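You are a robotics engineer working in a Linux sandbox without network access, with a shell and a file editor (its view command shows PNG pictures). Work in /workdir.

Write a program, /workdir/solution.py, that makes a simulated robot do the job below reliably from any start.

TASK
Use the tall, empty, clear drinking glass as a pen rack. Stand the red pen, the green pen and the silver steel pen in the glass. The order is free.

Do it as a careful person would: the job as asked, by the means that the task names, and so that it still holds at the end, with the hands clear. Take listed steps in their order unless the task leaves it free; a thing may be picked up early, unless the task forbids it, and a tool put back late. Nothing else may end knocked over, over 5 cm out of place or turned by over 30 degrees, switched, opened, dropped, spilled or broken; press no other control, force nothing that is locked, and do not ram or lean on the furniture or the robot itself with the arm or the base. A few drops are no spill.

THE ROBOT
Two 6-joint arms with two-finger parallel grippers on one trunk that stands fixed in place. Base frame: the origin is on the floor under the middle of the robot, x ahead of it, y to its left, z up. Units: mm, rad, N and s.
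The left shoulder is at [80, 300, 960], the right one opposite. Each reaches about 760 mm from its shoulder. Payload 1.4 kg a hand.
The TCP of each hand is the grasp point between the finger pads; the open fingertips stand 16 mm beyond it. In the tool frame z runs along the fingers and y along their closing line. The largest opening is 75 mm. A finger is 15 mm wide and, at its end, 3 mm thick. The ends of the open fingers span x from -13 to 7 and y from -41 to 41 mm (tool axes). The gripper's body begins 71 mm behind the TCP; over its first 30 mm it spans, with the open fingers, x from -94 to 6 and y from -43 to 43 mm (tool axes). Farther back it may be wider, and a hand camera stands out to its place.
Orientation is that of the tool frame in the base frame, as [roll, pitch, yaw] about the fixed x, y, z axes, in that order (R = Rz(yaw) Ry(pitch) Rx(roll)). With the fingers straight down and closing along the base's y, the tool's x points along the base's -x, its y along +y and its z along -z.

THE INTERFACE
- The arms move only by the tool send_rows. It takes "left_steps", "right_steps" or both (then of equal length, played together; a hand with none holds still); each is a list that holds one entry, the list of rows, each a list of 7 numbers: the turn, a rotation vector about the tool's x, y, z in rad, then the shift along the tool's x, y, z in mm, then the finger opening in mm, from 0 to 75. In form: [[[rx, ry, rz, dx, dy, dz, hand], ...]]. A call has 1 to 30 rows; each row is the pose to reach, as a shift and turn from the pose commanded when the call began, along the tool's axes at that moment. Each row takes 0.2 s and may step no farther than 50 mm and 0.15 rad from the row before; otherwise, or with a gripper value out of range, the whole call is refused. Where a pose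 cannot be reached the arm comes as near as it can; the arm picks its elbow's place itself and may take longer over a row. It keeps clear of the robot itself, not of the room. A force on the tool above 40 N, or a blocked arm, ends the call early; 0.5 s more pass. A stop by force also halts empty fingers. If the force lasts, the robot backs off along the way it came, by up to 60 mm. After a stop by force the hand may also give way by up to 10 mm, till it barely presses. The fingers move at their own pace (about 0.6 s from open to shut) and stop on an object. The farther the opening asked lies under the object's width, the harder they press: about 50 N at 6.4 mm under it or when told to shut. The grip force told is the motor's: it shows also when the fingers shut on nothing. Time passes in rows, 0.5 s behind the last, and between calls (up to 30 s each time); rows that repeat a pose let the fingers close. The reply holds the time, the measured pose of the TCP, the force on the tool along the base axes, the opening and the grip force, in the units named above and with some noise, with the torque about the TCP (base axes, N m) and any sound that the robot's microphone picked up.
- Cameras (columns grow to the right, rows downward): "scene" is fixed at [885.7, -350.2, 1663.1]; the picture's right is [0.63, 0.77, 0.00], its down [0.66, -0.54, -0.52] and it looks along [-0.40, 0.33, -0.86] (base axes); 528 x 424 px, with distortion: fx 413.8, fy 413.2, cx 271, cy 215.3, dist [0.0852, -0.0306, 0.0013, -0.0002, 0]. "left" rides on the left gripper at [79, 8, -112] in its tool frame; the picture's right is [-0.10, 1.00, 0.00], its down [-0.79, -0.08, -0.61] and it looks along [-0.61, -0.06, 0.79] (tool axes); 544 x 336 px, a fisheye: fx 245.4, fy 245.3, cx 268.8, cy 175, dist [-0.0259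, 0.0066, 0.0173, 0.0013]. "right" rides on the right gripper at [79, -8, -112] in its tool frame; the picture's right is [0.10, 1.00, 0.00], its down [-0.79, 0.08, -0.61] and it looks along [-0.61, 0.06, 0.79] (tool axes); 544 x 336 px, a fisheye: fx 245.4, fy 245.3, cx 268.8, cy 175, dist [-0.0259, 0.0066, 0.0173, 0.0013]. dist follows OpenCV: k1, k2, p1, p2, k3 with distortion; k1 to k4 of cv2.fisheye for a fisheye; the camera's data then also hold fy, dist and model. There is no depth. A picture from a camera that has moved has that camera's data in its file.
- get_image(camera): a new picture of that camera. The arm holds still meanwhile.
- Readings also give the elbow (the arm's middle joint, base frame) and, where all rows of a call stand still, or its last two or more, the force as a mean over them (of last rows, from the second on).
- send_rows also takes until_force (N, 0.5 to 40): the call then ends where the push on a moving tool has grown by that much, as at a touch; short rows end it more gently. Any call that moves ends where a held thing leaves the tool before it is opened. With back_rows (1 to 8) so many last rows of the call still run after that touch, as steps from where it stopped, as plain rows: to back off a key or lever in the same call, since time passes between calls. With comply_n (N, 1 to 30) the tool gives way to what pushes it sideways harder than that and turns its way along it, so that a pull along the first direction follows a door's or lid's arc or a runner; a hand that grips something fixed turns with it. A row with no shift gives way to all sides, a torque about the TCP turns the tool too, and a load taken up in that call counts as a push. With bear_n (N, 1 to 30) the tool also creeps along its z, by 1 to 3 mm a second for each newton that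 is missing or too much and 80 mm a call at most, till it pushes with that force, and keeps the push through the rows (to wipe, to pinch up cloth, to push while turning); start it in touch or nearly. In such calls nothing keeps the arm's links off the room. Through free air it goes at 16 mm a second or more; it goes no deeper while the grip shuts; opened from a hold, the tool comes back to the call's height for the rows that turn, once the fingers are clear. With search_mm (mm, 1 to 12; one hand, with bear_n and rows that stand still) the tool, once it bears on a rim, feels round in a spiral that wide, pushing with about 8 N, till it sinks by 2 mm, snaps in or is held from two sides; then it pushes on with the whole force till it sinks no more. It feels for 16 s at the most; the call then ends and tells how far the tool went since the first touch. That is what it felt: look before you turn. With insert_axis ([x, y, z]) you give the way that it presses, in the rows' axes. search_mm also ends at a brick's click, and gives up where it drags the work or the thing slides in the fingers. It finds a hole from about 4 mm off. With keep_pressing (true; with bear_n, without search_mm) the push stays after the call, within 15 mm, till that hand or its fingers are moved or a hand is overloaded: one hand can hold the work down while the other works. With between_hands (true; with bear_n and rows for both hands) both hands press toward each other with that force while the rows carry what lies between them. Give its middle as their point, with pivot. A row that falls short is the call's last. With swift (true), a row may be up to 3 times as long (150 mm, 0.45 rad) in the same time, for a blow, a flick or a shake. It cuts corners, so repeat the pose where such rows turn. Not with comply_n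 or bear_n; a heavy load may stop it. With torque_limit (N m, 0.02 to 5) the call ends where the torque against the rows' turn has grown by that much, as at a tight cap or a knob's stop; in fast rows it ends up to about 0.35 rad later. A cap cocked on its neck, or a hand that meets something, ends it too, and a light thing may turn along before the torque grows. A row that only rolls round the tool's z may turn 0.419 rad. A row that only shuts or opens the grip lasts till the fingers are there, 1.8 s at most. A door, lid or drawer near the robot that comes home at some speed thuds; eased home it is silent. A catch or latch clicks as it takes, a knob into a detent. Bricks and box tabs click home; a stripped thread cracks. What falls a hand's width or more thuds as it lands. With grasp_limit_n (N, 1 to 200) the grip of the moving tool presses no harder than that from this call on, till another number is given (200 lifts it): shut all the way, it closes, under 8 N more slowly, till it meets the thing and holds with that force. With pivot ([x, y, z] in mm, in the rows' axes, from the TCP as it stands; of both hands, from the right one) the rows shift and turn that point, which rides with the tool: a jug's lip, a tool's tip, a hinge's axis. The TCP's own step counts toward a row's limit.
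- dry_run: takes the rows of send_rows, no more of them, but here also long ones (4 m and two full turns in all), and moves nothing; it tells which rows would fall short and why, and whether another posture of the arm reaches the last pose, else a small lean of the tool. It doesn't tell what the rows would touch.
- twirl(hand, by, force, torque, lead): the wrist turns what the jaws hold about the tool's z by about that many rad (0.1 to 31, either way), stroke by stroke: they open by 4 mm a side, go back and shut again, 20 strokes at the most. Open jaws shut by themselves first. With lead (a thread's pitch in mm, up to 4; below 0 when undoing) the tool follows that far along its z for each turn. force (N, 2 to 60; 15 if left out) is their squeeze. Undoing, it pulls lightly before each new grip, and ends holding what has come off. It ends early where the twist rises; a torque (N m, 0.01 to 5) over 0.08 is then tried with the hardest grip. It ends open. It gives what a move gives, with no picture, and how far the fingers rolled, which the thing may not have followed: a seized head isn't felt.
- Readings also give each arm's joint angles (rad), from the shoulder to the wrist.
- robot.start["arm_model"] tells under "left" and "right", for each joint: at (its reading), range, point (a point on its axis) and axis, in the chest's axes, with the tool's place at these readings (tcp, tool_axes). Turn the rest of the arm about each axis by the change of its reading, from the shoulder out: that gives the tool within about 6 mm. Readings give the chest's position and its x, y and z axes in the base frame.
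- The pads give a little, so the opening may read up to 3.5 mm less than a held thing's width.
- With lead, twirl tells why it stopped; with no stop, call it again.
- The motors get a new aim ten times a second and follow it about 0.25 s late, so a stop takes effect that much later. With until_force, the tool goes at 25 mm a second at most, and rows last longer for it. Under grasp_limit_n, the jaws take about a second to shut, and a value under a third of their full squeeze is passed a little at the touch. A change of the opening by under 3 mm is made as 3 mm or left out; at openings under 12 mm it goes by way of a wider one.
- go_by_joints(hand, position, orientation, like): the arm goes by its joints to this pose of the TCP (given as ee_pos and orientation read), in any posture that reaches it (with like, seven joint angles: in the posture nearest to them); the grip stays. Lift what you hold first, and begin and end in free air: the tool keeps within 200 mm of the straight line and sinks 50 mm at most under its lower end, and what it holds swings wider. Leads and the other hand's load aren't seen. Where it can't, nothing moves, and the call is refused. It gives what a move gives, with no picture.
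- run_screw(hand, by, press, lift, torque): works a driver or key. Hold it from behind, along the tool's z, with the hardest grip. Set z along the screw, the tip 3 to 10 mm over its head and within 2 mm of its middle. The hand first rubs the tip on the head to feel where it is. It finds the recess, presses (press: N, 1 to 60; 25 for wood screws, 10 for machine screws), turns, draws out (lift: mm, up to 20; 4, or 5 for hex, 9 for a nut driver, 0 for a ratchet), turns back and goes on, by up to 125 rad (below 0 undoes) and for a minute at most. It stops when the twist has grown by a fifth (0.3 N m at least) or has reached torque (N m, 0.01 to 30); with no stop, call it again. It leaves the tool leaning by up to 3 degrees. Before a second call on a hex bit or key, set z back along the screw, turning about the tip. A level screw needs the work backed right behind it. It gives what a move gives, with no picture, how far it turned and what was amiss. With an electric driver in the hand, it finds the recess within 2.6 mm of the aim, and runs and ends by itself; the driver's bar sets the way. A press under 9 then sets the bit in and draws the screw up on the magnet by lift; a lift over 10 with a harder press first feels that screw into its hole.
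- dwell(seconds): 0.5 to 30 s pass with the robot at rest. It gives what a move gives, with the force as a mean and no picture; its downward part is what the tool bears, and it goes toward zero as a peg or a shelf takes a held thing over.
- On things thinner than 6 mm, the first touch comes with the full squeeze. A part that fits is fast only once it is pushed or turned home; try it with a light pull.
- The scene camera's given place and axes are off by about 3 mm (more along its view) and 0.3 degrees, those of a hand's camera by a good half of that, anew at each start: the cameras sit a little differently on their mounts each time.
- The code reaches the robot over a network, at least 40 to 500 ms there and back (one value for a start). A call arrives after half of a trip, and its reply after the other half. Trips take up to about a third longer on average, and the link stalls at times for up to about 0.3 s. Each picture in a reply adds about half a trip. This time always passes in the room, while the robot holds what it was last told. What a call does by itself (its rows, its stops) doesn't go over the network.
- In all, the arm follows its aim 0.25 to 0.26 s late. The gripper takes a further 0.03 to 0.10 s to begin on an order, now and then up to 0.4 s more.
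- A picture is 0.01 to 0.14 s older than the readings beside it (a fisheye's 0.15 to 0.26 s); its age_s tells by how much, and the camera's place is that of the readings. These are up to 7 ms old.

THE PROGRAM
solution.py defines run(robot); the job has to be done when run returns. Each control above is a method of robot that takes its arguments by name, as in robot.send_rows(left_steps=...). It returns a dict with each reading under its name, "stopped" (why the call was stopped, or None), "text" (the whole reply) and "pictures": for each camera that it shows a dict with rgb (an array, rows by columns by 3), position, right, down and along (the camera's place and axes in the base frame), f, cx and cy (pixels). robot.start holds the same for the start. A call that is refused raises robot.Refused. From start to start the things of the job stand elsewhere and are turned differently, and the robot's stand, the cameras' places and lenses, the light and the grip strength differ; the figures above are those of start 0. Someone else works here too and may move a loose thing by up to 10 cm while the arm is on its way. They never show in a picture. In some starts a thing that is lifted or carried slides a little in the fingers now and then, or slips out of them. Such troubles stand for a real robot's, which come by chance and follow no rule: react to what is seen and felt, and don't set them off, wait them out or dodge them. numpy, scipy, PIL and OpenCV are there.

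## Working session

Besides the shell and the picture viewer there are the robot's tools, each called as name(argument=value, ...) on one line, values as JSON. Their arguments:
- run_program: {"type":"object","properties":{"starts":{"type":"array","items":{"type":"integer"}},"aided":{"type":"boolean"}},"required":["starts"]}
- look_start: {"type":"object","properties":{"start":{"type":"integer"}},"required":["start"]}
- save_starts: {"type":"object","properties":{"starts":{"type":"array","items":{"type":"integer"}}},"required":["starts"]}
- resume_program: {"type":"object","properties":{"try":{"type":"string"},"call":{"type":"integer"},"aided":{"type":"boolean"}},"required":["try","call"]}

Start 0 reads:
clock: 0.0
left_ee_pos: [398.9, 299.5, 884.5]
left_orientation: [3.133, 0.009, 3.131]
left_force: [-0.1, -0.6, -0.1]
left_torque: [0.01, -0.02, -0.03]
left_opening: 75.0
left_gripper_force: 0.0
left_joint angles: [0.007, 0.466, 0.0, 1.628, 1.038, 1.58, -0.003]
left_elbow: [199.1, 299.1, 1196.1]
right_ee_pos: [396.0, -299.6, 884.4]
right_orientation: [-3.136, -0.005, -3.131]
right_force: [0.0, -0.6, 0.3]
right_torque: [-0.01, -0.01, 0.0]
right_opening: 75.0
right_gripper_force: 0.1
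right_joint angles: [0.005, 0.469, 0.0, 1.628, 1.049, 1.576, -0.005]
right_elbow: [198.9, -299.1, 1195.8]
chest position: [-0.1, 0.2, 960.0]
chest axes: [[1.0, 0.0, 0.0], [0.0, 1.0, 0.0], [0.0, 0.0, 1.0]]
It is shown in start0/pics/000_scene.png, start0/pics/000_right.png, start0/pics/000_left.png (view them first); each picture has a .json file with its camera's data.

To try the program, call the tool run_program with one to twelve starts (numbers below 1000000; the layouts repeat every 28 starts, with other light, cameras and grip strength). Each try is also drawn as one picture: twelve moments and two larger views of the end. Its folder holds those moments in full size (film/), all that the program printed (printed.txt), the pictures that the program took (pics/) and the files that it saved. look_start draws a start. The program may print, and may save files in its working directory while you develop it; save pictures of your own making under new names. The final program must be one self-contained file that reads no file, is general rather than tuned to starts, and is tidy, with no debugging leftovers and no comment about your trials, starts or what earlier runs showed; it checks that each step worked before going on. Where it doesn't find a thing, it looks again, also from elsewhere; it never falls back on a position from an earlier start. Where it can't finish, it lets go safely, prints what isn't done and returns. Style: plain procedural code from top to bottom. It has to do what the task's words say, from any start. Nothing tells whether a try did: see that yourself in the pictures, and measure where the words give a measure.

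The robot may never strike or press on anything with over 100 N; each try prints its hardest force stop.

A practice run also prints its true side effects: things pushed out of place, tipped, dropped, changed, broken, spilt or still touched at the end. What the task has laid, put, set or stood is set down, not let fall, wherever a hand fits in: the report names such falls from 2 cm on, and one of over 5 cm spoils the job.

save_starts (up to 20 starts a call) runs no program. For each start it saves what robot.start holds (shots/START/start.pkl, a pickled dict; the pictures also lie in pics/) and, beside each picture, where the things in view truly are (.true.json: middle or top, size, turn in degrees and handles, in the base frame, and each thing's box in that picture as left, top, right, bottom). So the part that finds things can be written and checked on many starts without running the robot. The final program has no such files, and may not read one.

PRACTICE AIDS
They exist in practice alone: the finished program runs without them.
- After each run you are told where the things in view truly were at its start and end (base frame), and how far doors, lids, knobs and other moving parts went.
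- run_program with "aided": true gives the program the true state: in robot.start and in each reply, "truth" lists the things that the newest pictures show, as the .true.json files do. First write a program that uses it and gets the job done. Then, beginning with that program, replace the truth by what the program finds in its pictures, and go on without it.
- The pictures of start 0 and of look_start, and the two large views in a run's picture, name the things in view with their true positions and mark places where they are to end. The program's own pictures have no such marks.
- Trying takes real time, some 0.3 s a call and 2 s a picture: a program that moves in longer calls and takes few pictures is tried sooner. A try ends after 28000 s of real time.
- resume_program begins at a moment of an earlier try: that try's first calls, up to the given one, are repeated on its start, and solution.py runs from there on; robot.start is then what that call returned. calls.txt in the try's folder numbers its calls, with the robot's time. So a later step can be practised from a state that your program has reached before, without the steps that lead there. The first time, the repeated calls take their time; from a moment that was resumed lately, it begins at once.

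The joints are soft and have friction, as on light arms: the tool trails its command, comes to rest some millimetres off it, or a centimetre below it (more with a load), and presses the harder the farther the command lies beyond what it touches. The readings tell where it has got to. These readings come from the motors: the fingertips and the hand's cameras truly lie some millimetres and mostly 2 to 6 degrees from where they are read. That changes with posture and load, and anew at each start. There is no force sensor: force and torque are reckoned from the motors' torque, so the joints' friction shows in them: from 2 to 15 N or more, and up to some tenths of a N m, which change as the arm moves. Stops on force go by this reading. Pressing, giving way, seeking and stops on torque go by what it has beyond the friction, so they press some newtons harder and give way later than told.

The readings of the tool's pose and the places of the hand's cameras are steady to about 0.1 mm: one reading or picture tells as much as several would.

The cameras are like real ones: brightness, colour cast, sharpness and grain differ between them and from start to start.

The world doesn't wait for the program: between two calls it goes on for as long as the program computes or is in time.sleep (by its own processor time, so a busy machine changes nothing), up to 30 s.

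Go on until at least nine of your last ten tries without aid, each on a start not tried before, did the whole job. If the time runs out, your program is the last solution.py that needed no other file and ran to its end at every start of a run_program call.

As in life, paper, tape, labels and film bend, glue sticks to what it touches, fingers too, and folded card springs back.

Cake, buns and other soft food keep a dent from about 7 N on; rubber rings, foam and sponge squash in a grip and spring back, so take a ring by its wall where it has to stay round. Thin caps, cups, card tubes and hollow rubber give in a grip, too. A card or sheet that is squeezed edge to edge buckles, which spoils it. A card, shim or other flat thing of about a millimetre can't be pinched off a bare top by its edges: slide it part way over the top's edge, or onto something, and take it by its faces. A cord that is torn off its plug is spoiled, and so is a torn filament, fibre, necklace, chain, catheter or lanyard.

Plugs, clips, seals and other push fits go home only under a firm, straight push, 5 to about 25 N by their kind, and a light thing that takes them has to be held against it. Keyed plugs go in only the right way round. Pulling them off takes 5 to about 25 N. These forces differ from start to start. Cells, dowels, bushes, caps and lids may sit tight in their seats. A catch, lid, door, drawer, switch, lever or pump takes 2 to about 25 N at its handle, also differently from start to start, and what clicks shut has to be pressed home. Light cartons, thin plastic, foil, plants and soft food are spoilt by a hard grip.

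```bash
cd /workdir; ls -laR . | head -50; cat start0/pics/*.json; nproc; free -g; python3 -c "import cv2, scipy, numpy; print(cv2.__version__, scipy.__version__, numpy.__version__)"; pip list 2>/dev/null
```

```text
.:
total 16
drwxr-xr-x  4 agent agent 4096 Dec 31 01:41 .
drwxr-xr-x 22 root  root  4096 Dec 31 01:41 ..
drwxr-xr-x  2 agent agent 4096 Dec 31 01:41 pics
drwxr-xr-x  3 agent agent 4096 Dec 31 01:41 start0

./pics:
total 8
drwxr-xr-x 2 agent agent 4096 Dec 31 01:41 .
drwxr-xr-x 4 agent agent 4096 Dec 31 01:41 ..

./start0:
total 12
drwxr-xr-x 3 agent agent 4096 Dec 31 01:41 .
drwxr-xr-x 4 agent agent 4096 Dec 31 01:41 ..
drwxr-xr-x 2 agent agent 4096 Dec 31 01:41 pics

./start0/pics:
total 788
drwxr-xr-x 2 agent agent   4096 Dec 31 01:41 .
drwxr-xr-x 3 agent agent   4096 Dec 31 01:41 ..
-rw-r--r-- 1 agent agent    272 Jan  1  1970 000_left.json
-rw-r--r-- 1 agent agent 260277 Jan  1  1970 000_left.png
-rw-r--r-- 1 agent agent    272 Jan  1  1970 000_right.json
-rw-r--r-- 1 agent agent 232692 Jan  1  1970 000_right.png
-rw-r--r-- 1 agent agent    274 Jan  1  1970 000_scene.json
-rw-r--r-- 1 agent agent 289153 Jan  1  1970 000_scene.png
{"position": [319.2, 306.5, 996.0], "right": [0.1067, 0.9942, 0.0108], "down": [0.7806, -0.0905, 0.6184], "along": [0.6158, -0.0576, -0.7858], "f": 245.4, "cx": 268.8, "cy": 175.0, "fy": 245.3, "dist": [-0.0259, 0.0066, 0.0173, 0.0013], "model": "fisheye", "age_s": 0.212}{"position": [317.1, -306.8, 996.5], "right": [-0.1077, 0.9942, -0.0039], "down": [0.7884, 0.0878, 0.6088], "along": [0.6057, 0.0625, -0.7933], "f": 245.4, "cx": 268.8, "cy": 175.0, "fy": 245.3, "dist": [-0.0259, 0.0066, 0.0173, 0.0013], "model": "fisheye", "age_s": 0.23}{"position": [885.7, -350.2, 1663.1], "right": [0.6332, 0.774, 0.0], "down": [0.6619, -0.5415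, -0.5184], "along": [-0.4012, 0.3282, -0.8551], "f": 413.8, "cx": 271.0, "cy": 215.3, "fy": 413.2, "dist": [0.0852, -0.0306, 0.0013, -0.0002, 0], "model": "radial", "age_s": 0.093}2
               total        used        free      shared  buff/cache   available
Mem:               3           0           3           0           0           3
Swap:              0           0           0
4.12.0 1.16.1 2.3.5
```

View /workdir/start0/pics/000_scene.png

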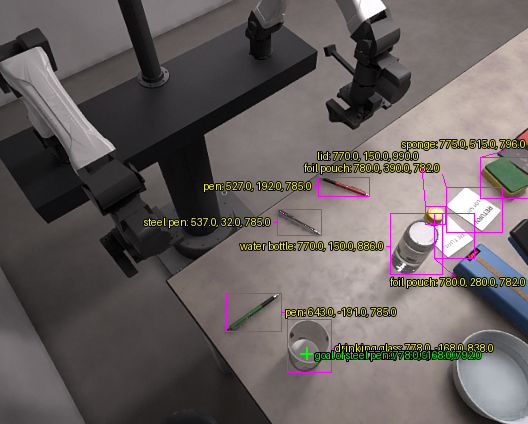

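View /workdir/start0/pics/000_right.png

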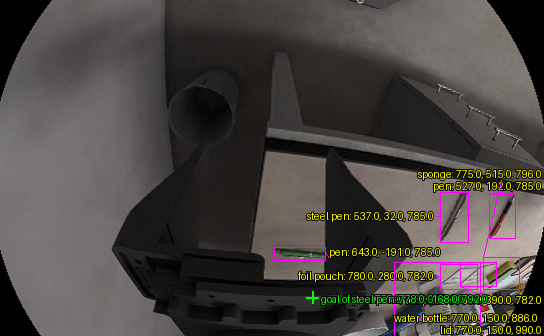

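View /workdir/start0/pics/000_left.png

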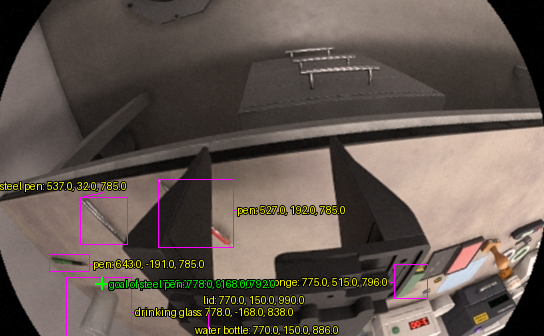

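save_starts(starts=[0,1,2,3,4,5,6,7,8,9,10,11,12,13,14,15,16,17,18,19])

```text
shots/0: start.pkl, pics/000_scene.true.json, pics/000_right.true.json, pics/000_left.true.json
shots/1: start.pkl, pics/000_scene.true.json, pics/000_right.true.json, pics/000_left.true.json
shots/2: start.pkl, pics/000_scene.true.json, pics/000_right.true.json, pics/000_left.true.json
shots/3: start.pkl, pics/000_scene.true.json, pics/000_right.true.json, pics/000_left.true.json
shots/4: start.pkl, pics/000_scene.true.json, pics/000_right.true.json, pics/000_left.true.json
shots/5: start.pkl, pics/000_scene.true.json, pics/000_right.true.json, pics/000_left.true.json
shots/6: start.pkl, pics/000_scene.true.json, pics/000_right.true.json, pics/000_left.true.json
shots/7: start.pkl, pics/000_scene.true.json, pics/000_right.true.json, pics/000_left.true.json
shots/8: start.pkl, pics/000_scene.true.json, pics/000_right.true.json, pics/000_left.true.json
shots/9: start.pkl, pics/000_scene.true.json, pics/000_right.true.json, pics/000_left.true.json
shots/10: start.pkl, pics/000_scene.true.json, pics/000_right.true.json, pics/000_left.true.json
shots/11: start.pkl, pics/000_scene.true.json, pics/000_right.true.json, pics/000_left.true.json
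shots/12: start.pkl, pics/000_scene.true.json, pics/000_right.true.json, pics/000_left.true.json
shots/13: start.pkl, pics/000_scene.true.json, pics/000_right.true.json, pics/000_left.true.json
shots/14: start.pkl, pics/000_scene.true.json, pics/000_right.true.json, pics/000_left.true.json
shots/15: start.pkl, pics/000_scene.true.json, pics/000_right.true.json, pics/000_left.true.json
shots/16: start.pkl, pics/000_scene.true.json, pics/000_right.true.json, pics/000_left.true.json
shots/17: start.pkl, pics/000_scene.true.json, pics/000_right.true.json, pics/000_left.true.json
shots/18: start.pkl, pics/000_scene.true.json, pics/000_right.true.json, pics/000_left.true.json
shots/19: start.pkl, pics/000_scene.true.json, pics/000_right.true.json, pics/000_left.true.json
```

```bash
cd /workdir; ls -R shots | head -40; cat shots/0/pics/*scene.true.json
```

```text
shots:
0
1
10
11
12
13
14
15
16
17
18
19
2
3
4
5
6
7
8
9

shots/0:
pics
start.pkl

shots/0/pics:
000_left.json
000_left.png
000_left.true.json
000_right.json
000_right.png
000_right.true.json
000_scene.json
000_scene.png
000_scene.true.json

shots/1:
pics
start.pkl
{"time_s": 0.0, "things": [{"name": "pen", "centre": [527.0, 192.0, 785.0], "size": [142.0, 12.0, 10.0], "yaw": -155.0, "tilt": 0, "foot_top_z": [780.0, 790.0], "box": [318, 177, 369, 196]}, {"name": "drinking glass", "centre": [778.0, -168.0, 838.0], "size": [78.0, 76.0, 115.0], "yaw": -108.0, "tilt": 0, "foot_top_z": [780.0, 895.0], "box": [287, 319, 331, 372]}, {"name": "pen", "centre": [643.0, -191.0, 785.0], "size": [142.0, 12.0, 10.0], "yaw": 86.0, "tilt": 0, "foot_top_z": [780.0, 790.0], "box": [226, 293, 281, 331]}, {"name": "steel pen", "centre": [537.0, 32.0, 785.0], "size": [124.0, 12.0, 10.0], "yaw": 17.0, "tilt": 0, "foot_top_z": [780.0, 790.0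], "box": [277, 209, 321, 235]}, {"name": "foil pouch", "centre": [780.0, 280.0, 782.0], "size": [85.0, 100.0, 4.0], "yaw": -95.0, "tilt": 0, "foot_top_z": [780.0, 784.0], "box": [434, 213, 474, 258]}, {"name": "water bottle", "centre": [770.0, 150.0, 886.0], "size": [64.0, 64.0, 213.0], "yaw": -90.0, "tilt": 0, "foot_top_z": [780.0, 993.0], "box": [390, 213, 442, 274]}, {"name": "foil pouch", "centre": [780.0, 390.0, 782.0], "size": [85.0, 100.0, 4.0], "yaw": -86.0, "tilt": 0, "foot_top_z": [780.0, 784.0], "box": [446, 187, 502, 232]}, {"name": "lid", "centre": [770.0, 150.0, 990.0], "size": [32.0, 32.0, 13.0], "yaw": -90.0, "tilt": 0, "foot_top_z": [983.0, 996.0], "box": [425, 206, 445, 224]}, {"name": "sponge", "centre": [775.0, 515.0, 796.0], "corners": [[825.0, 535.0, 783.0], [737.0, 554.0, 783.0], [725.0, 495.0, 783.0], [813.0, 476.0, 809.0]], "top_z": 812.0, "box": [480, 157, 531, 198]}]}
```

```bash
cd /workdir; cat > show_truth.py <<'E'
import json,sys,glob,pickle
for s in sys.argv[1:]:
    seen={}
    for c in ['scene','left','right']:
        t=json.load(open(f'shots/{s}/pics/000_{c}.true.json'))
        for th in t['things']:
            k=(th['name'],tuple(th.get('centre',[])))
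            seen.setdefault(k,(th,[]))[1].append(c[0])
    print('== start',s)
    for k,(th,cs) in seen.items():
        if 'pen' in k[0] or 'glass' in k[0]:
            print('  *',th['name'],th.get('centre'),th.get('size'),th.get('yaw'),th.get('foot_top_z'),cs)
    print('    others:',[(k[0],[int(v) for v in k[1]]) for k in seen if not('pen' in k[0] or 'glass' in k[0])])
E
python3 show_truth.py $(seq 0 19); python3 -c "
import pickle
d=pickle.load(open('shots/0/start.pkl','rb'))
for k,v in d.items():
    if k!='pictures': print(k,v)
for k,v in d['pictures'].items(): print(k,{a:(b if a!='rgb' else b.shape) for a,b in v.items()})
"
```

```text
== start 0
  * pen [527.0, 192.0, 785.0] [142.0, 12.0, 10.0] -155.0 [780.0, 790.0] ['s', 'l', 'r']
  * drinking glass [778.0, -168.0, 838.0] [78.0, 76.0, 115.0] -108.0 [780.0, 895.0] ['s', 'l', 'r']
  * pen [643.0, -191.0, 785.0] [142.0, 12.0, 10.0] 86.0 [780.0, 790.0] ['s', 'l', 'r']
  * steel pen [537.0, 32.0, 785.0] [124.0, 12.0, 10.0] 17.0 [780.0, 790.0] ['s', 'l', 'r']
    others: [('foil pouch', [780, 280, 782]), ('water bottle', [770, 150, 886]), ('foil pouch', [780, 390, 782]), ('lid', [770, 150, 990]), ('sponge', [775, 515, 796])]
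== start 1
  * pen [491.0, 247.0, 785.0] [142.0, 12.0, 10.0] -158.0 [780.0, 790.0] ['s', 'l', 'r']
  * drinking glass [702.0, 122.0, 838.0] [78.0, 76.0, 115.0] 25.0 [780.0, 895.0] ['s', 'l', 'r']
  * pen [581.0, -13.0, 785.0] [142.0, 12.0, 10.0] -162.0 [780.0, 790.0] ['s', 'l', 'r']
  * steel pen [467.0, 145.0, 785.0] [124.0, 12.0, 10.0] -57.0 [780.0, 790.0] ['s', 'l', 'r']
    others: [('water bottle', [720, 250, 886]), ('lid', [720, 250, 990]), ('foil pouch', [730, 380, 782]), ('foil pouch', [730, 490, 782])]
== start 2
  * pen [367.0, 69.0, 785.0] [142.0, 12.0, 10.0] 93.0 [780.0, 790.0] ['s', 'l', 'r']
  * drinking glass [591.0, 42.0, 838.0] [78.0, 76.0, 115.0] 91.0 [780.0, 895.0] ['s', 'l', 'r']
  * pen [574.0, -183.0, 785.0] [142.0, 12.0, 10.0] 67.0 [780.0, 790.0] ['s', 'l', 'r']
  * steel pen [416.0, -130.0, 785.0] [124.0, 12.0, 10.0] 82.0 [780.0, 790.0] ['s', 'l', 'r']
    others: [('water bottle', [670, 200, 886]), ('foil pouch', [680, 330, 782]), ('lid', [670, 200, 990]), ('foil pouch', [680, 440, 782]), ('sponge', [675, 565, 796])]
== start 3
  * pen [642.0, 87.0, 785.0] [142.0, 12.0, 10.0] 178.0 [780.0, 790.0] ['s', 'l', 'r']
  * drinking glass [605.0, -7.0, 838.0] [78.0, 76.0, 115.0] 37.0 [780.0, 895.0] ['s', 'l', 'r']
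  * pen [551.0, -197.0, 785.0] [142.0, 12.0, 10.0] 83.0 [780.0, 790.0] ['s', 'l', 'r']
  * steel pen [432.0, -39.0, 785.0] [124.0, 12.0, 10.0] 65.0 [780.0, 790.0] ['s', 'l', 'r']
    others: [('water bottle', [720, 200, 886]), ('foil pouch', [730, 330, 782]), ('lid', [720, 200, 990]), ('foil pouch', [730, 440, 782]), ('sponge', [725, 565, 796])]
== start 4
  * pen [581.0, 303.0, 785.0] [142.0, 12.0, 10.0] 141.0 [780.0, 790.0] ['s', 'l', 'r']
  * drinking glass [773.0, 58.0, 838.0] [78.0, 76.0, 115.0] -38.0 [780.0, 895.0] ['s', 'l', 'r']
  * pen [660.0, -191.0, 785.0] [142.0, 12.0, 10.0] 143.0 [780.0, 790.0] ['s', 'l', 'r']
  * steel pen [536.0, -14.0, 785.0] [124.0, 12.0, 10.0] 144.0 [780.0, 790.0] ['s', 'l', 'r']
    others: []
== start 5
  * pen [469.0, 255.0, 785.0] [142.0, 12.0, 10.0] 54.0 [780.0, 790.0] ['s', 'l', 'r']
  * drinking glass [699.0, -48.0, 838.0] [78.0, 76.0, 115.0] 155.0 [780.0, 895.0] ['s', 'l', 'r']
  * pen [672.0, -205.0, 785.0] [142.0, 12.0, 10.0] -14.0 [780.0, 790.0] ['s', 'l', 'r']
  * steel pen [476.0, -116.0, 785.0] [124.0, 12.0, 10.0] 110.0 [780.0, 790.0] ['s', 'l', 'r']
    others: [('water bottle', [720, 200, 886]), ('foil pouch', [730, 330, 782]), ('lid', [720, 200, 990]), ('foil pouch', [730, 440, 782]), ('sponge', [725, 565, 796])]
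== start 6
  * pen [538.0, -19.0, 785.0] [142.0, 12.0, 10.0] 117.0 [780.0, 790.0] ['s', 'l', 'r']
  * drinking glass [672.0, -82.0, 838.0] [78.0, 76.0, 115.0] -166.0 [780.0, 895.0] ['s', 'l', 'r']
  * pen [566.0, -199.0, 785.0] [142.0, 12.0, 10.0] -178.0 [780.0, 790.0] ['s', 'l', 'r']
  * steel pen [389.0, -63.0, 785.0] [124.0, 12.0, 10.0] 114.0 [780.0, 790.0] ['s', 'l', 'r']
    others: [('foil pouch', [680, 280, 782]), ('water bottle', [670, 150, 886]), ('foil pouch', [680, 390, 782]), ('lid', [670, 150, 990]), ('sponge', [675, 515, 796]), ('beaker', [820, 430, 841]), ('top bench pedestal drawer', [573, 450, 503])]
== start 7
  * pen [535.0, 284.0, 785.0] [142.0, 12.0, 10.0] -63.0 [780.0, 790.0] ['s', 'l', 'r']
  * drinking glass [691.0, -23.0, 838.0] [78.0, 76.0, 115.0] 116.0 [780.0, 895.0] ['s', 'l', 'r']
  * pen [627.0, -160.0, 785.0] [142.0, 12.0, 10.0] -81.0 [780.0, 790.0] ['s', 'l', 'r']
  * steel pen [448.0, 138.0, 785.0] [124.0, 12.0, 10.0] 37.0 [780.0, 790.0] ['s', 'l', 'r']
    others: [('water bottle', [720, 200, 886]), ('foil pouch', [730, 330, 782]), ('lid', [720, 200, 990]), ('foil pouch', [730, 440, 782]), ('sponge', [725, 565, 796])]
== start 8
  * pen [602.0, 234.0, 785.0] [142.0, 12.0, 10.0] 167.0 [780.0, 790.0] ['s', 'l', 'r']
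  * drinking glass [754.0, -45.0, 838.0] [78.0, 76.0, 115.0] -111.0 [780.0, 895.0] ['s', 'l', 'r']
  * pen [701.0, -202.0, 785.0] [142.0, 12.0, 10.0] 137.0 [780.0, 790.0] ['s', 'l', 'r']
  * steel pen [548.0, -119.0, 785.0] [124.0, 12.0, 10.0] 62.0 [780.0, 790.0] ['s', 'l', 'r']
    others: [('water bottle', [770, 200, 886]), ('foil pouch', [780, 330, 782]), ('lid', [770, 200, 990]), ('foil pouch', [780, 440, 782])]
== start 9
  * pen [545.0, 156.0, 785.0] [142.0, 12.0, 10.0] -149.0 [780.0, 790.0] ['s', 'l', 'r']
  * drinking glass [634.0, -33.0, 838.0] [78.0, 76.0, 115.0] -16.0 [780.0, 895.0] ['s', 'l', 'r']
  * pen [586.0, -185.0, 785.0] [142.0, 12.0, 10.0] -149.0 [780.0, 790.0] ['s', 'l', 'r']
  * steel pen [504.0, -86.0, 785.0] [124.0, 12.0, 10.0] 36.0 [780.0, 790.0] ['s', 'l', 'r']
    others: [('foil pouch', [730, 280, 782]), ('water bottle', [720, 150, 886]), ('foil pouch', [730, 390, 782]), ('lid', [720, 150, 990]), ('sponge', [725, 515, 796])]
== start 10
  * pen [582.0, 175.0, 785.0] [142.0, 12.0, 10.0] 75.0 [780.0, 790.0] ['s', 'l', 'r']
  * drinking glass [667.0, 16.0, 838.0] [78.0, 76.0, 115.0] 95.0 [780.0, 895.0] ['s', 'l', 'r']
  * pen [529.0, -82.0, 785.0] [142.0, 12.0, 10.0] 172.0 [780.0, 790.0] ['s', 'l', 'r']
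  * steel pen [449.0, 53.0, 785.0] [124.0, 12.0, 10.0] -69.0 [780.0, 790.0] ['s', 'l', 'r']
    others: [('water bottle', [720, 200, 886]), ('foil pouch', [730, 330, 782]), ('lid', [720, 200, 990]), ('foil pouch', [730, 440, 782]), ('sponge', [725, 565, 796])]
== start 11
  * pen [568.0, 242.0, 785.0] [142.0, 12.0, 10.0] 52.0 [780.0, 790.0] ['s', 'l', 'r']
  * drinking glass [654.0, 79.0, 838.0] [78.0, 76.0, 115.0] -53.0 [780.0, 895.0] ['s', 'l', 'r']
  * pen [562.0, -151.0, 785.0] [142.0, 12.0, 10.0] -104.0 [780.0, 790.0] ['s', 'l', 'r']
  * steel pen [448.0, -24.0, 785.0] [124.0, 12.0, 10.0] 152.0 [780.0, 790.0] ['s', 'l', 'r']
    others: [('water bottle', [720, 200, 886]), ('foil pouch', [730, 330, 782]), ('lid', [720, 200, 990]), ('foil pouch', [730, 440, 782]), ('sponge', [725, 565, 796])]
== start 12
  * pen [537.0, 325.0, 785.0] [142.0, 12.0, 10.0] 43.0 [780.0, 790.0] ['s', 'l', 'r']
  * drinking glass [628.0, 88.0, 838.0] [78.0, 76.0, 115.0] -144.0 [780.0, 895.0] ['s', 'l', 'r']
  * pen [654.0, -93.0, 785.0] [142.0, 12.0, 10.0] -88.0 [780.0, 790.0] ['s', 'l', 'r']
  * steel pen [470.0, -51.0, 785.0] [124.0, 12.0, 10.0] -120.0 [780.0, 790.0] ['s', 'l', 'r']
    others: [('sponge', [725, 615, 796]), ('foil pouch', [730, 490, 782])]
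== start 13
  * pen [514.0, 93.0, 785.0] [142.0, 12.0, 10.0] 85.0 [780.0, 790.0] ['s', 'l', 'r']
  * drinking glass [592.0, 106.0, 838.0] [78.0, 76.0, 115.0] -91.0 [780.0, 895.0] ['s', 'l', 'r']
  * pen [608.0, -134.0, 785.0] [142.0, 12.0, 10.0] 16.0 [780.0, 790.0] ['s', 'l', 'r']
  * steel pen [425.0, 107.0, 785.0] [124.0, 12.0, 10.0] 102.0 [780.0, 790.0] ['s', 'l', 'r']
    others: [('water bottle', [720, 200, 886]), ('foil pouch', [730, 330, 782]), ('lid', [720, 200, 990]), ('foil pouch', [730, 440, 782]), ('sponge', [725, 565, 796])]
== start 14
  * pen [495.0, 234.0, 785.0] [142.0, 12.0, 10.0] 54.0 [780.0, 790.0] ['s', 'l', 'r']
  * drinking glass [582.0, 51.0, 838.0] [78.0, 76.0, 115.0] 76.0 [780.0, 895.0] ['s', 'l', 'r']
  * pen [545.0, -136.0, 785.0] [142.0, 12.0, 10.0] -86.0 [780.0, 790.0] ['s', 'l', 'r']
  * steel pen [439.0, -86.0, 785.0] [124.0, 12.0, 10.0] 121.0 [780.0, 790.0] ['s', 'l', 'r']
    others: [('water bottle', [670, 250, 886]), ('lid', [670, 250, 990]), ('foil pouch', [680, 380, 782]), ('foil pouch', [680, 490, 782]), ('sponge', [675, 615, 796])]
== start 15
  * pen [522.0, 167.0, 785.0] [142.0, 12.0, 10.0] 115.0 [780.0, 790.0] ['s', 'l', 'r']
  * drinking glass [649.0, -13.0, 838.0] [78.0, 76.0, 115.0] 121.0 [780.0, 895.0] ['s', 'l', 'r']
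  * pen [464.0, -100.0, 785.0] [142.0, 12.0, 10.0] -86.0 [780.0, 790.0] ['s', 'l', 'r']
  * steel pen [409.0, 152.0, 785.0] [124.0, 12.0, 10.0] -175.0 [780.0, 790.0] ['s', 'l', 'r']
    others: [('water bottle', [670, 250, 886]), ('lid', [670, 250, 990]), ('foil pouch', [680, 380, 782]), ('foil pouch', [680, 490, 782]), ('sponge', [675, 615, 796])]
== start 16
  * pen [494.0, 355.0, 785.0] [142.0, 12.0, 10.0] 12.0 [780.0, 790.0] ['s', 'l', 'r']
  * drinking glass [603.0, -60.0, 838.0] [78.0, 76.0, 115.0] -129.0 [780.0, 895.0] ['s', 'l', 'r']
  * pen [505.0, -56.0, 785.0] [142.0, 12.0, 10.0] 98.0 [780.0, 790.0] ['s', 'l', 'r']
  * steel pen [434.0, 44.0, 785.0] [124.0, 12.0, 10.0] -105.0 [780.0, 790.0] ['s', 'l', 'r']
    others: [('water bottle', [720, 250, 886]), ('lid', [720, 250, 990]), ('foil pouch', [730, 380, 782]), ('foil pouch', [730, 490, 782])]
== start 17
  * pen [481.0, 213.0, 785.0] [142.0, 12.0, 10.0] 148.0 [780.0, 790.0] ['s', 'l', 'r']
  * drinking glass [679.0, -91.0, 838.0] [78.0, 76.0, 115.0] 55.0 [780.0, 895.0] ['s', 'l', 'r']
  * pen [541.0, -125.0, 785.0] [142.0, 12.0, 10.0] -177.0 [780.0, 790.0] ['s', 'l', 'r']
  * steel pen [518.0, 9.0, 785.0] [124.0, 12.0, 10.0] -159.0 [780.0, 790.0] ['s', 'l', 'r']
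    others: [('water bottle', [720, 200, 886]), ('foil pouch', [730, 330, 782]), ('lid', [720, 200, 990]), ('foil pouch', [730, 440, 782]), ('sponge', [725, 565, 796])]
== start 18
  * pen [602.0, 144.0, 785.0] [142.0, 12.0, 10.0] 32.0 [780.0, 790.0] ['s', 'l', 'r']
  * drinking glass [711.0, -10.0, 838.0] [78.0, 76.0, 115.0] 40.0 [780.0, 895.0] ['s', 'l', 'r']
  * pen [627.0, -105.0, 785.0] [142.0, 12.0, 10.0] -9.0 [780.0, 790.0] ['s', 'l', 'r']
  * steel pen [452.0, -73.0, 785.0] [124.0, 12.0, 10.0] 125.0 [780.0, 790.0] ['s', 'l', 'r']
    others: [('water bottle', [720, 200, 886]), ('foil pouch', [730, 330, 782]), ('lid', [720, 200, 990]), ('foil pouch', [730, 440, 782]), ('sponge', [725, 565, 796])]
== start 19
  * pen [577.0, 246.0, 785.0] [142.0, 12.0, 10.0] 109.0 [780.0, 790.0] ['s', 'l', 'r']
  * drinking glass [728.0, 104.0, 838.0] [78.0, 76.0, 115.0] -161.0 [780.0, 895.0] ['s', 'l', 'r']
  * pen [659.0, -161.0, 785.0] [142.0, 12.0, 10.0] 177.0 [780.0, 790.0] ['s', 'l', 'r']
  * steel pen [575.0, 10.0, 785.0] [124.0, 12.0, 10.0] -152.0 [780.0, 790.0] ['s', 'l', 'r']
    others: [('water bottle', [770, 250, 886]), ('lid', [770, 250, 990]), ('foil pouch', [780, 380, 782]), ('foil pouch', [780, 490, 782])]
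stopped None
text clock: 0.0
left_ee_pos: [398.9, 299.5, 884.5]
left_orientation: [3.133, 0.009, 3.131]
left_force: [-0.1, -0.6, -0.1]
left_torque: [0.01, -0.02, -0.03]
left_opening: 75.0
left_gripper_force: 0.0
left_joint angles: [0.007, 0.466, 0.0, 1.628, 1.038, 1.58, -0.003]
left_elbow: [199.1, 299.1, 1196.1]
right_ee_pos: [396.0, -299.6, 884.4]
right_orientation: [-3.136, -0.005, -3.131]
right_force: [0.0, -0.6, 0.3]
right_torque: [-0.01, -0.01, 0.0]
right_opening: 75.0
right_gripper_force: 0.1
right_joint angles: [0.005, 0.469, 0.0, 1.628, 1.049, 1.576, -0.005]
right_elbow: [198.9, -299.1, 1195.8]
chest position: [-0.1, 0.2, 960.0]
chest axes: [[1.0, 0.0, 0.0], [0.0, 1.0, 0.0], [0.0, 0.0, 1.0]]
clock 0.0
left_ee_pos [398.9, 299.5, 884.5]
left_orientation [3.133, 0.009, 3.131]
left_force [-0.1, -0.6, -0.1]
left_torque [0.01, -0.02, -0.03]
left_opening 75.0
left_gripper_force 0.0
left_joint angles [0.007, 0.466, 0.0, 1.628, 1.038, 1.58, -0.003]
left_elbow [199.1, 299.1, 1196.1]
right_ee_pos [396.0, -299.6, 884.4]
right_orientation [-3.136, -0.005, -3.131]
right_force [0.0, -0.6, 0.3]
right_torque [-0.01, -0.01, 0.0]
right_opening 75.0
right_gripper_force 0.1
right_joint angles [0.005, 0.469, 0.0, 1.628, 1.049, 1.576, -0.005]
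right_elbow [198.9, -299.1, 1195.8]
chest position [-0.1, 0.2, 960.0]
chest axes [[1.0, 0.0, 0.0], [0.0, 1.0, 0.0], [0.0, 0.0, 1.0]]
arm_model {'left': {'at': [0.00611, 0.4667, 0.0, 1.62822, 1.03847, 1.57935, -0.00367], 'range': [[-2.58309, 3.01942], [-1.53589, 2.05949], [0.0, 0.0], [0.03491, 3.05433], [-1.53589, 1.53589], [0.03491, 3.10669], [-2.05949, 2.05949]], 'point': [[60.0, 300.0, -40.9], [80.0, 299.9, 0.0], [80.0, 299.9, 0.0], [198.8, 299.1, 235.8], [440.9, 297.6, 165.1], [481.0, 297.4, 91.4], [441.8, 297.9, 55.8]], 'axis': [[0.0, 0.0, -1.0], [0.0062, 1.0, 0.0], [0.0, 0.0, 0.0], [0.0062, 1.0, 0.0], [0.0062, 1.0, 0.0], [0.9999, -0.0062, 0.0082], [-0.0082, -0.0085, 0.9999]], 'slides': [False, False, False, False, False, False, False], 'tcp': [398.9, 299.5, -75.5], 'tool_axes': [[-0.9999, 0.0098, -0.0082], [0.0097, 0.9999, 0.0085], [0.0082, 0.0085, -0.9999]]}, 'right': {'at': [0.00489, 0.46862, 0.0, 1.62822, 1.04929, 1.57673, -0.00506], 'range': [[-2.58309, 3.01942], [-1.53589, 2.05949], [0.0, 0.0], [0.03491, 3.05433], [-1.53589, 1.53589], [0.03491, 3.10669], [-2.05949, 2.05949]], 'point': [[60.0, -300.0, -40.9], [80.0, -299.9, 0.0], [80.0, -299.9, 0.0], [199.2, -299.3, 235.5], [441.2, -298.1, 164.4], [480.4, -297.9, 90.2], [440.7, -298.3, 55.1]], 'axis': [[0.0, 0.0, 1.0], [-0.0049, 1.0, 0.0], [0.0, 0.0, 0.0], [-0.0049, 1.0, 0.0], [-0.0049, 1.0, 0.0], [-1.0, -0.0049, 0.0045], [-0.0045, -0.006, -1.0]], 'slides': [False, False, False, False, False, False, False], 'tcp': [396.2, -299.6, -75.7], 'tool_axes': [[-0.9999, -0.01, 0.0046], [-0.01, 0.9999, -0.006], [-0.0045, -0.006, -1.0]]}}
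scene {'position': array([ 885.7, -350.2, 1663.1]), 'right': array([0.6332, 0.774 , 0.    ]), 'down': array([ 0.6619, -0.5415, -0.5184]), 'along': array([-0.4012,  0.3282, -0.8551]), 'f': 413.8, 'cx': 271.0, 'cy': 215.3, 'fy': 413.2, 'dist': array([ 0.0852, -0.0306,  0.0013, -0.0002,  0.    ]), 'model': 'radial', 'age_s': 0.093, 'rgb': (424, 528, 3)}
right {'position': array([ 317.1, -306.8,  996.5]), 'right': array([-0.1077,  0.9942, -0.0039]), 'down': array([0.7884, 0.0878, 0.6088]), 'along': array([ 0.6057,  0.0625, -0.7933]), 'f': 245.4, 'cx': 268.8, 'cy': 175.0, 'fy': 245.3, 'dist': array([-0.0259,  0.0066,  0.0173,  0.0013]), 'model': 'fisheye', 'age_s': 0.23, 'rgb': (336, 544, 3)}
left {'position': array([319.2, 306.5, 996. ]), 'right': array([0.1067, 0.9942, 0.0108]), 'down': array([ 0.7806, -0.0905,  0.6184]), 'along': array([ 0.6158, -0.0576, -0.7858]), 'f': 245.4, 'cx': 268.8, 'cy': 175.0, 'fy': 245.3, 'dist': array([-0.0259,  0.0066,  0.0173,  0.0013]), 'model': 'fisheye', 'age_s': 0.212, 'rgb': (336, 544, 3)}
```

```bash
cd /workdir; mkdir -p tmp; cat > montage.py <<'E'
import sys,cv2,numpy as np
def montage(ims,cols,labels=None):
    h=max(i.shape[0] for i in ims); w=max(i.shape[1] for i in ims)
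    rows=(len(ims)+cols-1)//cols
    M=np.zeros((rows*h,cols*w,3),np.uint8)
    for k,i in enumerate(ims):
        if i.ndim==2: i=cv2.cvtColor(i,cv2.COLOR_GRAY2BGR)
        r,c=divmod(k,cols); M[r*h:r*h+i.shape[0],c*w:c*w+i.shape[1]]=i
        if labels: cv2.putText(M,str(labels[k]),(c*w+4,r*h+16),0,0.55,(0,255,255),1,cv2.LINE_AA)
    return M
if __name__=='__main__':
    out=sys.argv[1]; cols=int(sys.argv[2]); fs=sys.argv[3:]
    cv2.imwrite(out,montage([cv2.imread(f) for f in fs],cols,[f[-28:] for f in fs]))
E
python3 montage.py tmp/m1.png 3 $(for i in 0 1 2 3 4 5 6 7 8; do echo shots/$i/pics/000_scene.png; done); python3 montage.py tmp/m2.png 3 $(for i in 9 10 11 12 13 14 15 16 17; do echo shots/$i/pics/000_scene.png; done)
```

```text
(no output)
```

View /workdir/tmp/m1.png

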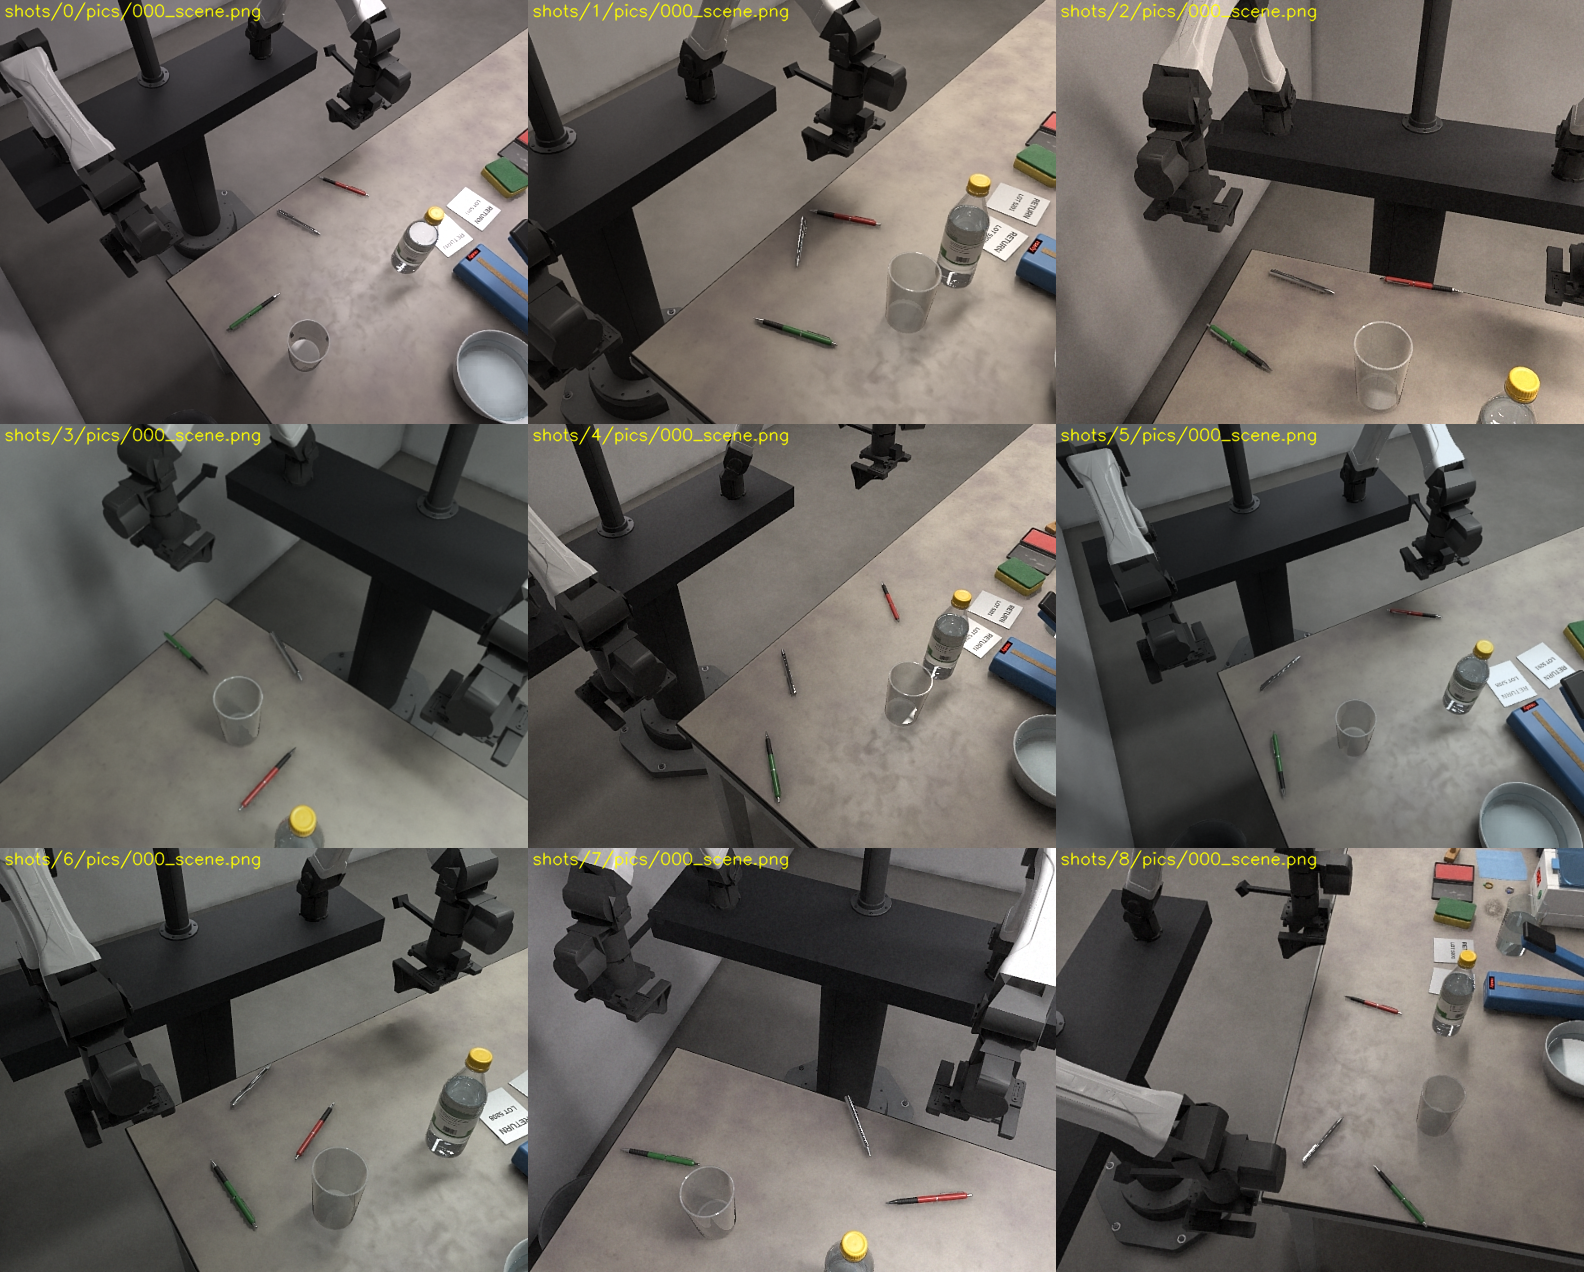

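View /workdir/tmp/m2.png

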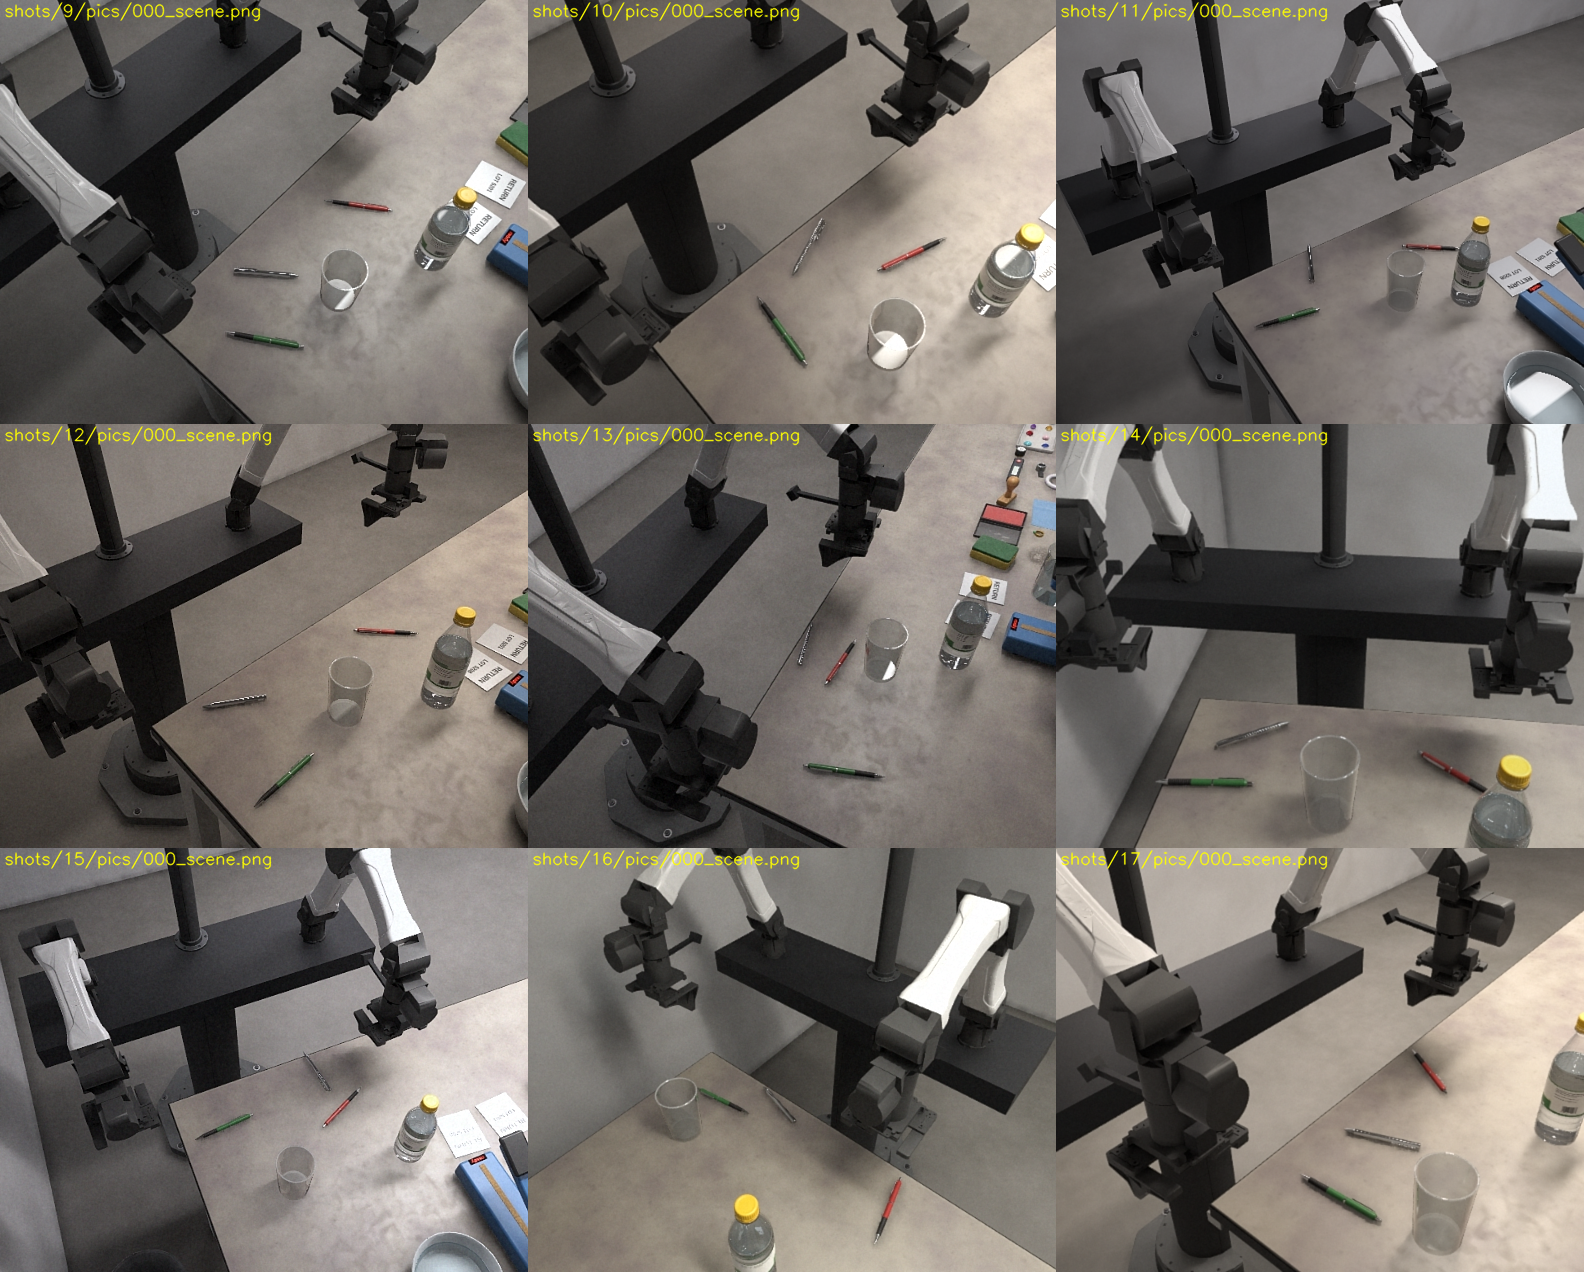

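save_starts(starts=[20,21,22,23,24,25,26,27,28,29,30,31,32,33,34,35,36,37,38,39])

```text
shots/20: start.pkl, pics/000_scene.true.json, pics/000_right.true.json, pics/000_left.true.json
shots/21: start.pkl, pics/000_scene.true.json, pics/000_right.true.json, pics/000_left.true.json
shots/22: start.pkl, pics/000_scene.true.json, pics/000_right.true.json, pics/000_left.true.json
shots/23: start.pkl, pics/000_scene.true.json, pics/000_right.true.json, pics/000_left.true.json
shots/24: start.pkl, pics/000_scene.true.json, pics/000_right.true.json, pics/000_left.true.json
shots/25: start.pkl, pics/000_scene.true.json, pics/000_right.true.json, pics/000_left.true.json
shots/26: start.pkl, pics/000_scene.true.json, pics/000_right.true.json, pics/000_left.true.json
shots/27: start.pkl, pics/000_scene.true.json, pics/000_right.true.json, pics/000_left.true.json
shots/28: start.pkl, pics/000_scene.true.json, pics/000_right.true.json, pics/000_left.true.json
shots/29: start.pkl, pics/000_scene.true.json, pics/000_right.true.json, pics/000_left.true.json
shots/30: start.pkl, pics/000_scene.true.json, pics/000_right.true.json, pics/000_left.true.json
shots/31: start.pkl, pics/000_scene.true.json, pics/000_right.true.json, pics/000_left.true.json
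shots/32: start.pkl, pics/000_scene.true.json, pics/000_right.true.json, pics/000_left.true.json
shots/33: start.pkl, pics/000_scene.true.json, pics/000_right.true.json, pics/000_left.true.json
shots/34: start.pkl, pics/000_scene.true.json, pics/000_right.true.json, pics/000_left.true.json
shots/35: start.pkl, pics/000_scene.true.json, pics/000_right.true.json, pics/000_left.true.json
shots/36: start.pkl, pics/000_scene.true.json, pics/000_right.true.json, pics/000_left.true.json
shots/37: start.pkl, pics/000_scene.true.json, pics/000_right.true.json, pics/000_left.true.json
shots/38: start.pkl, pics/000_scene.true.json, pics/000_right.true.json, pics/000_left.true.json
shots/39: start.pkl, pics/000_scene.true.json, pics/000_right.true.json, pics/000_left.true.json
```

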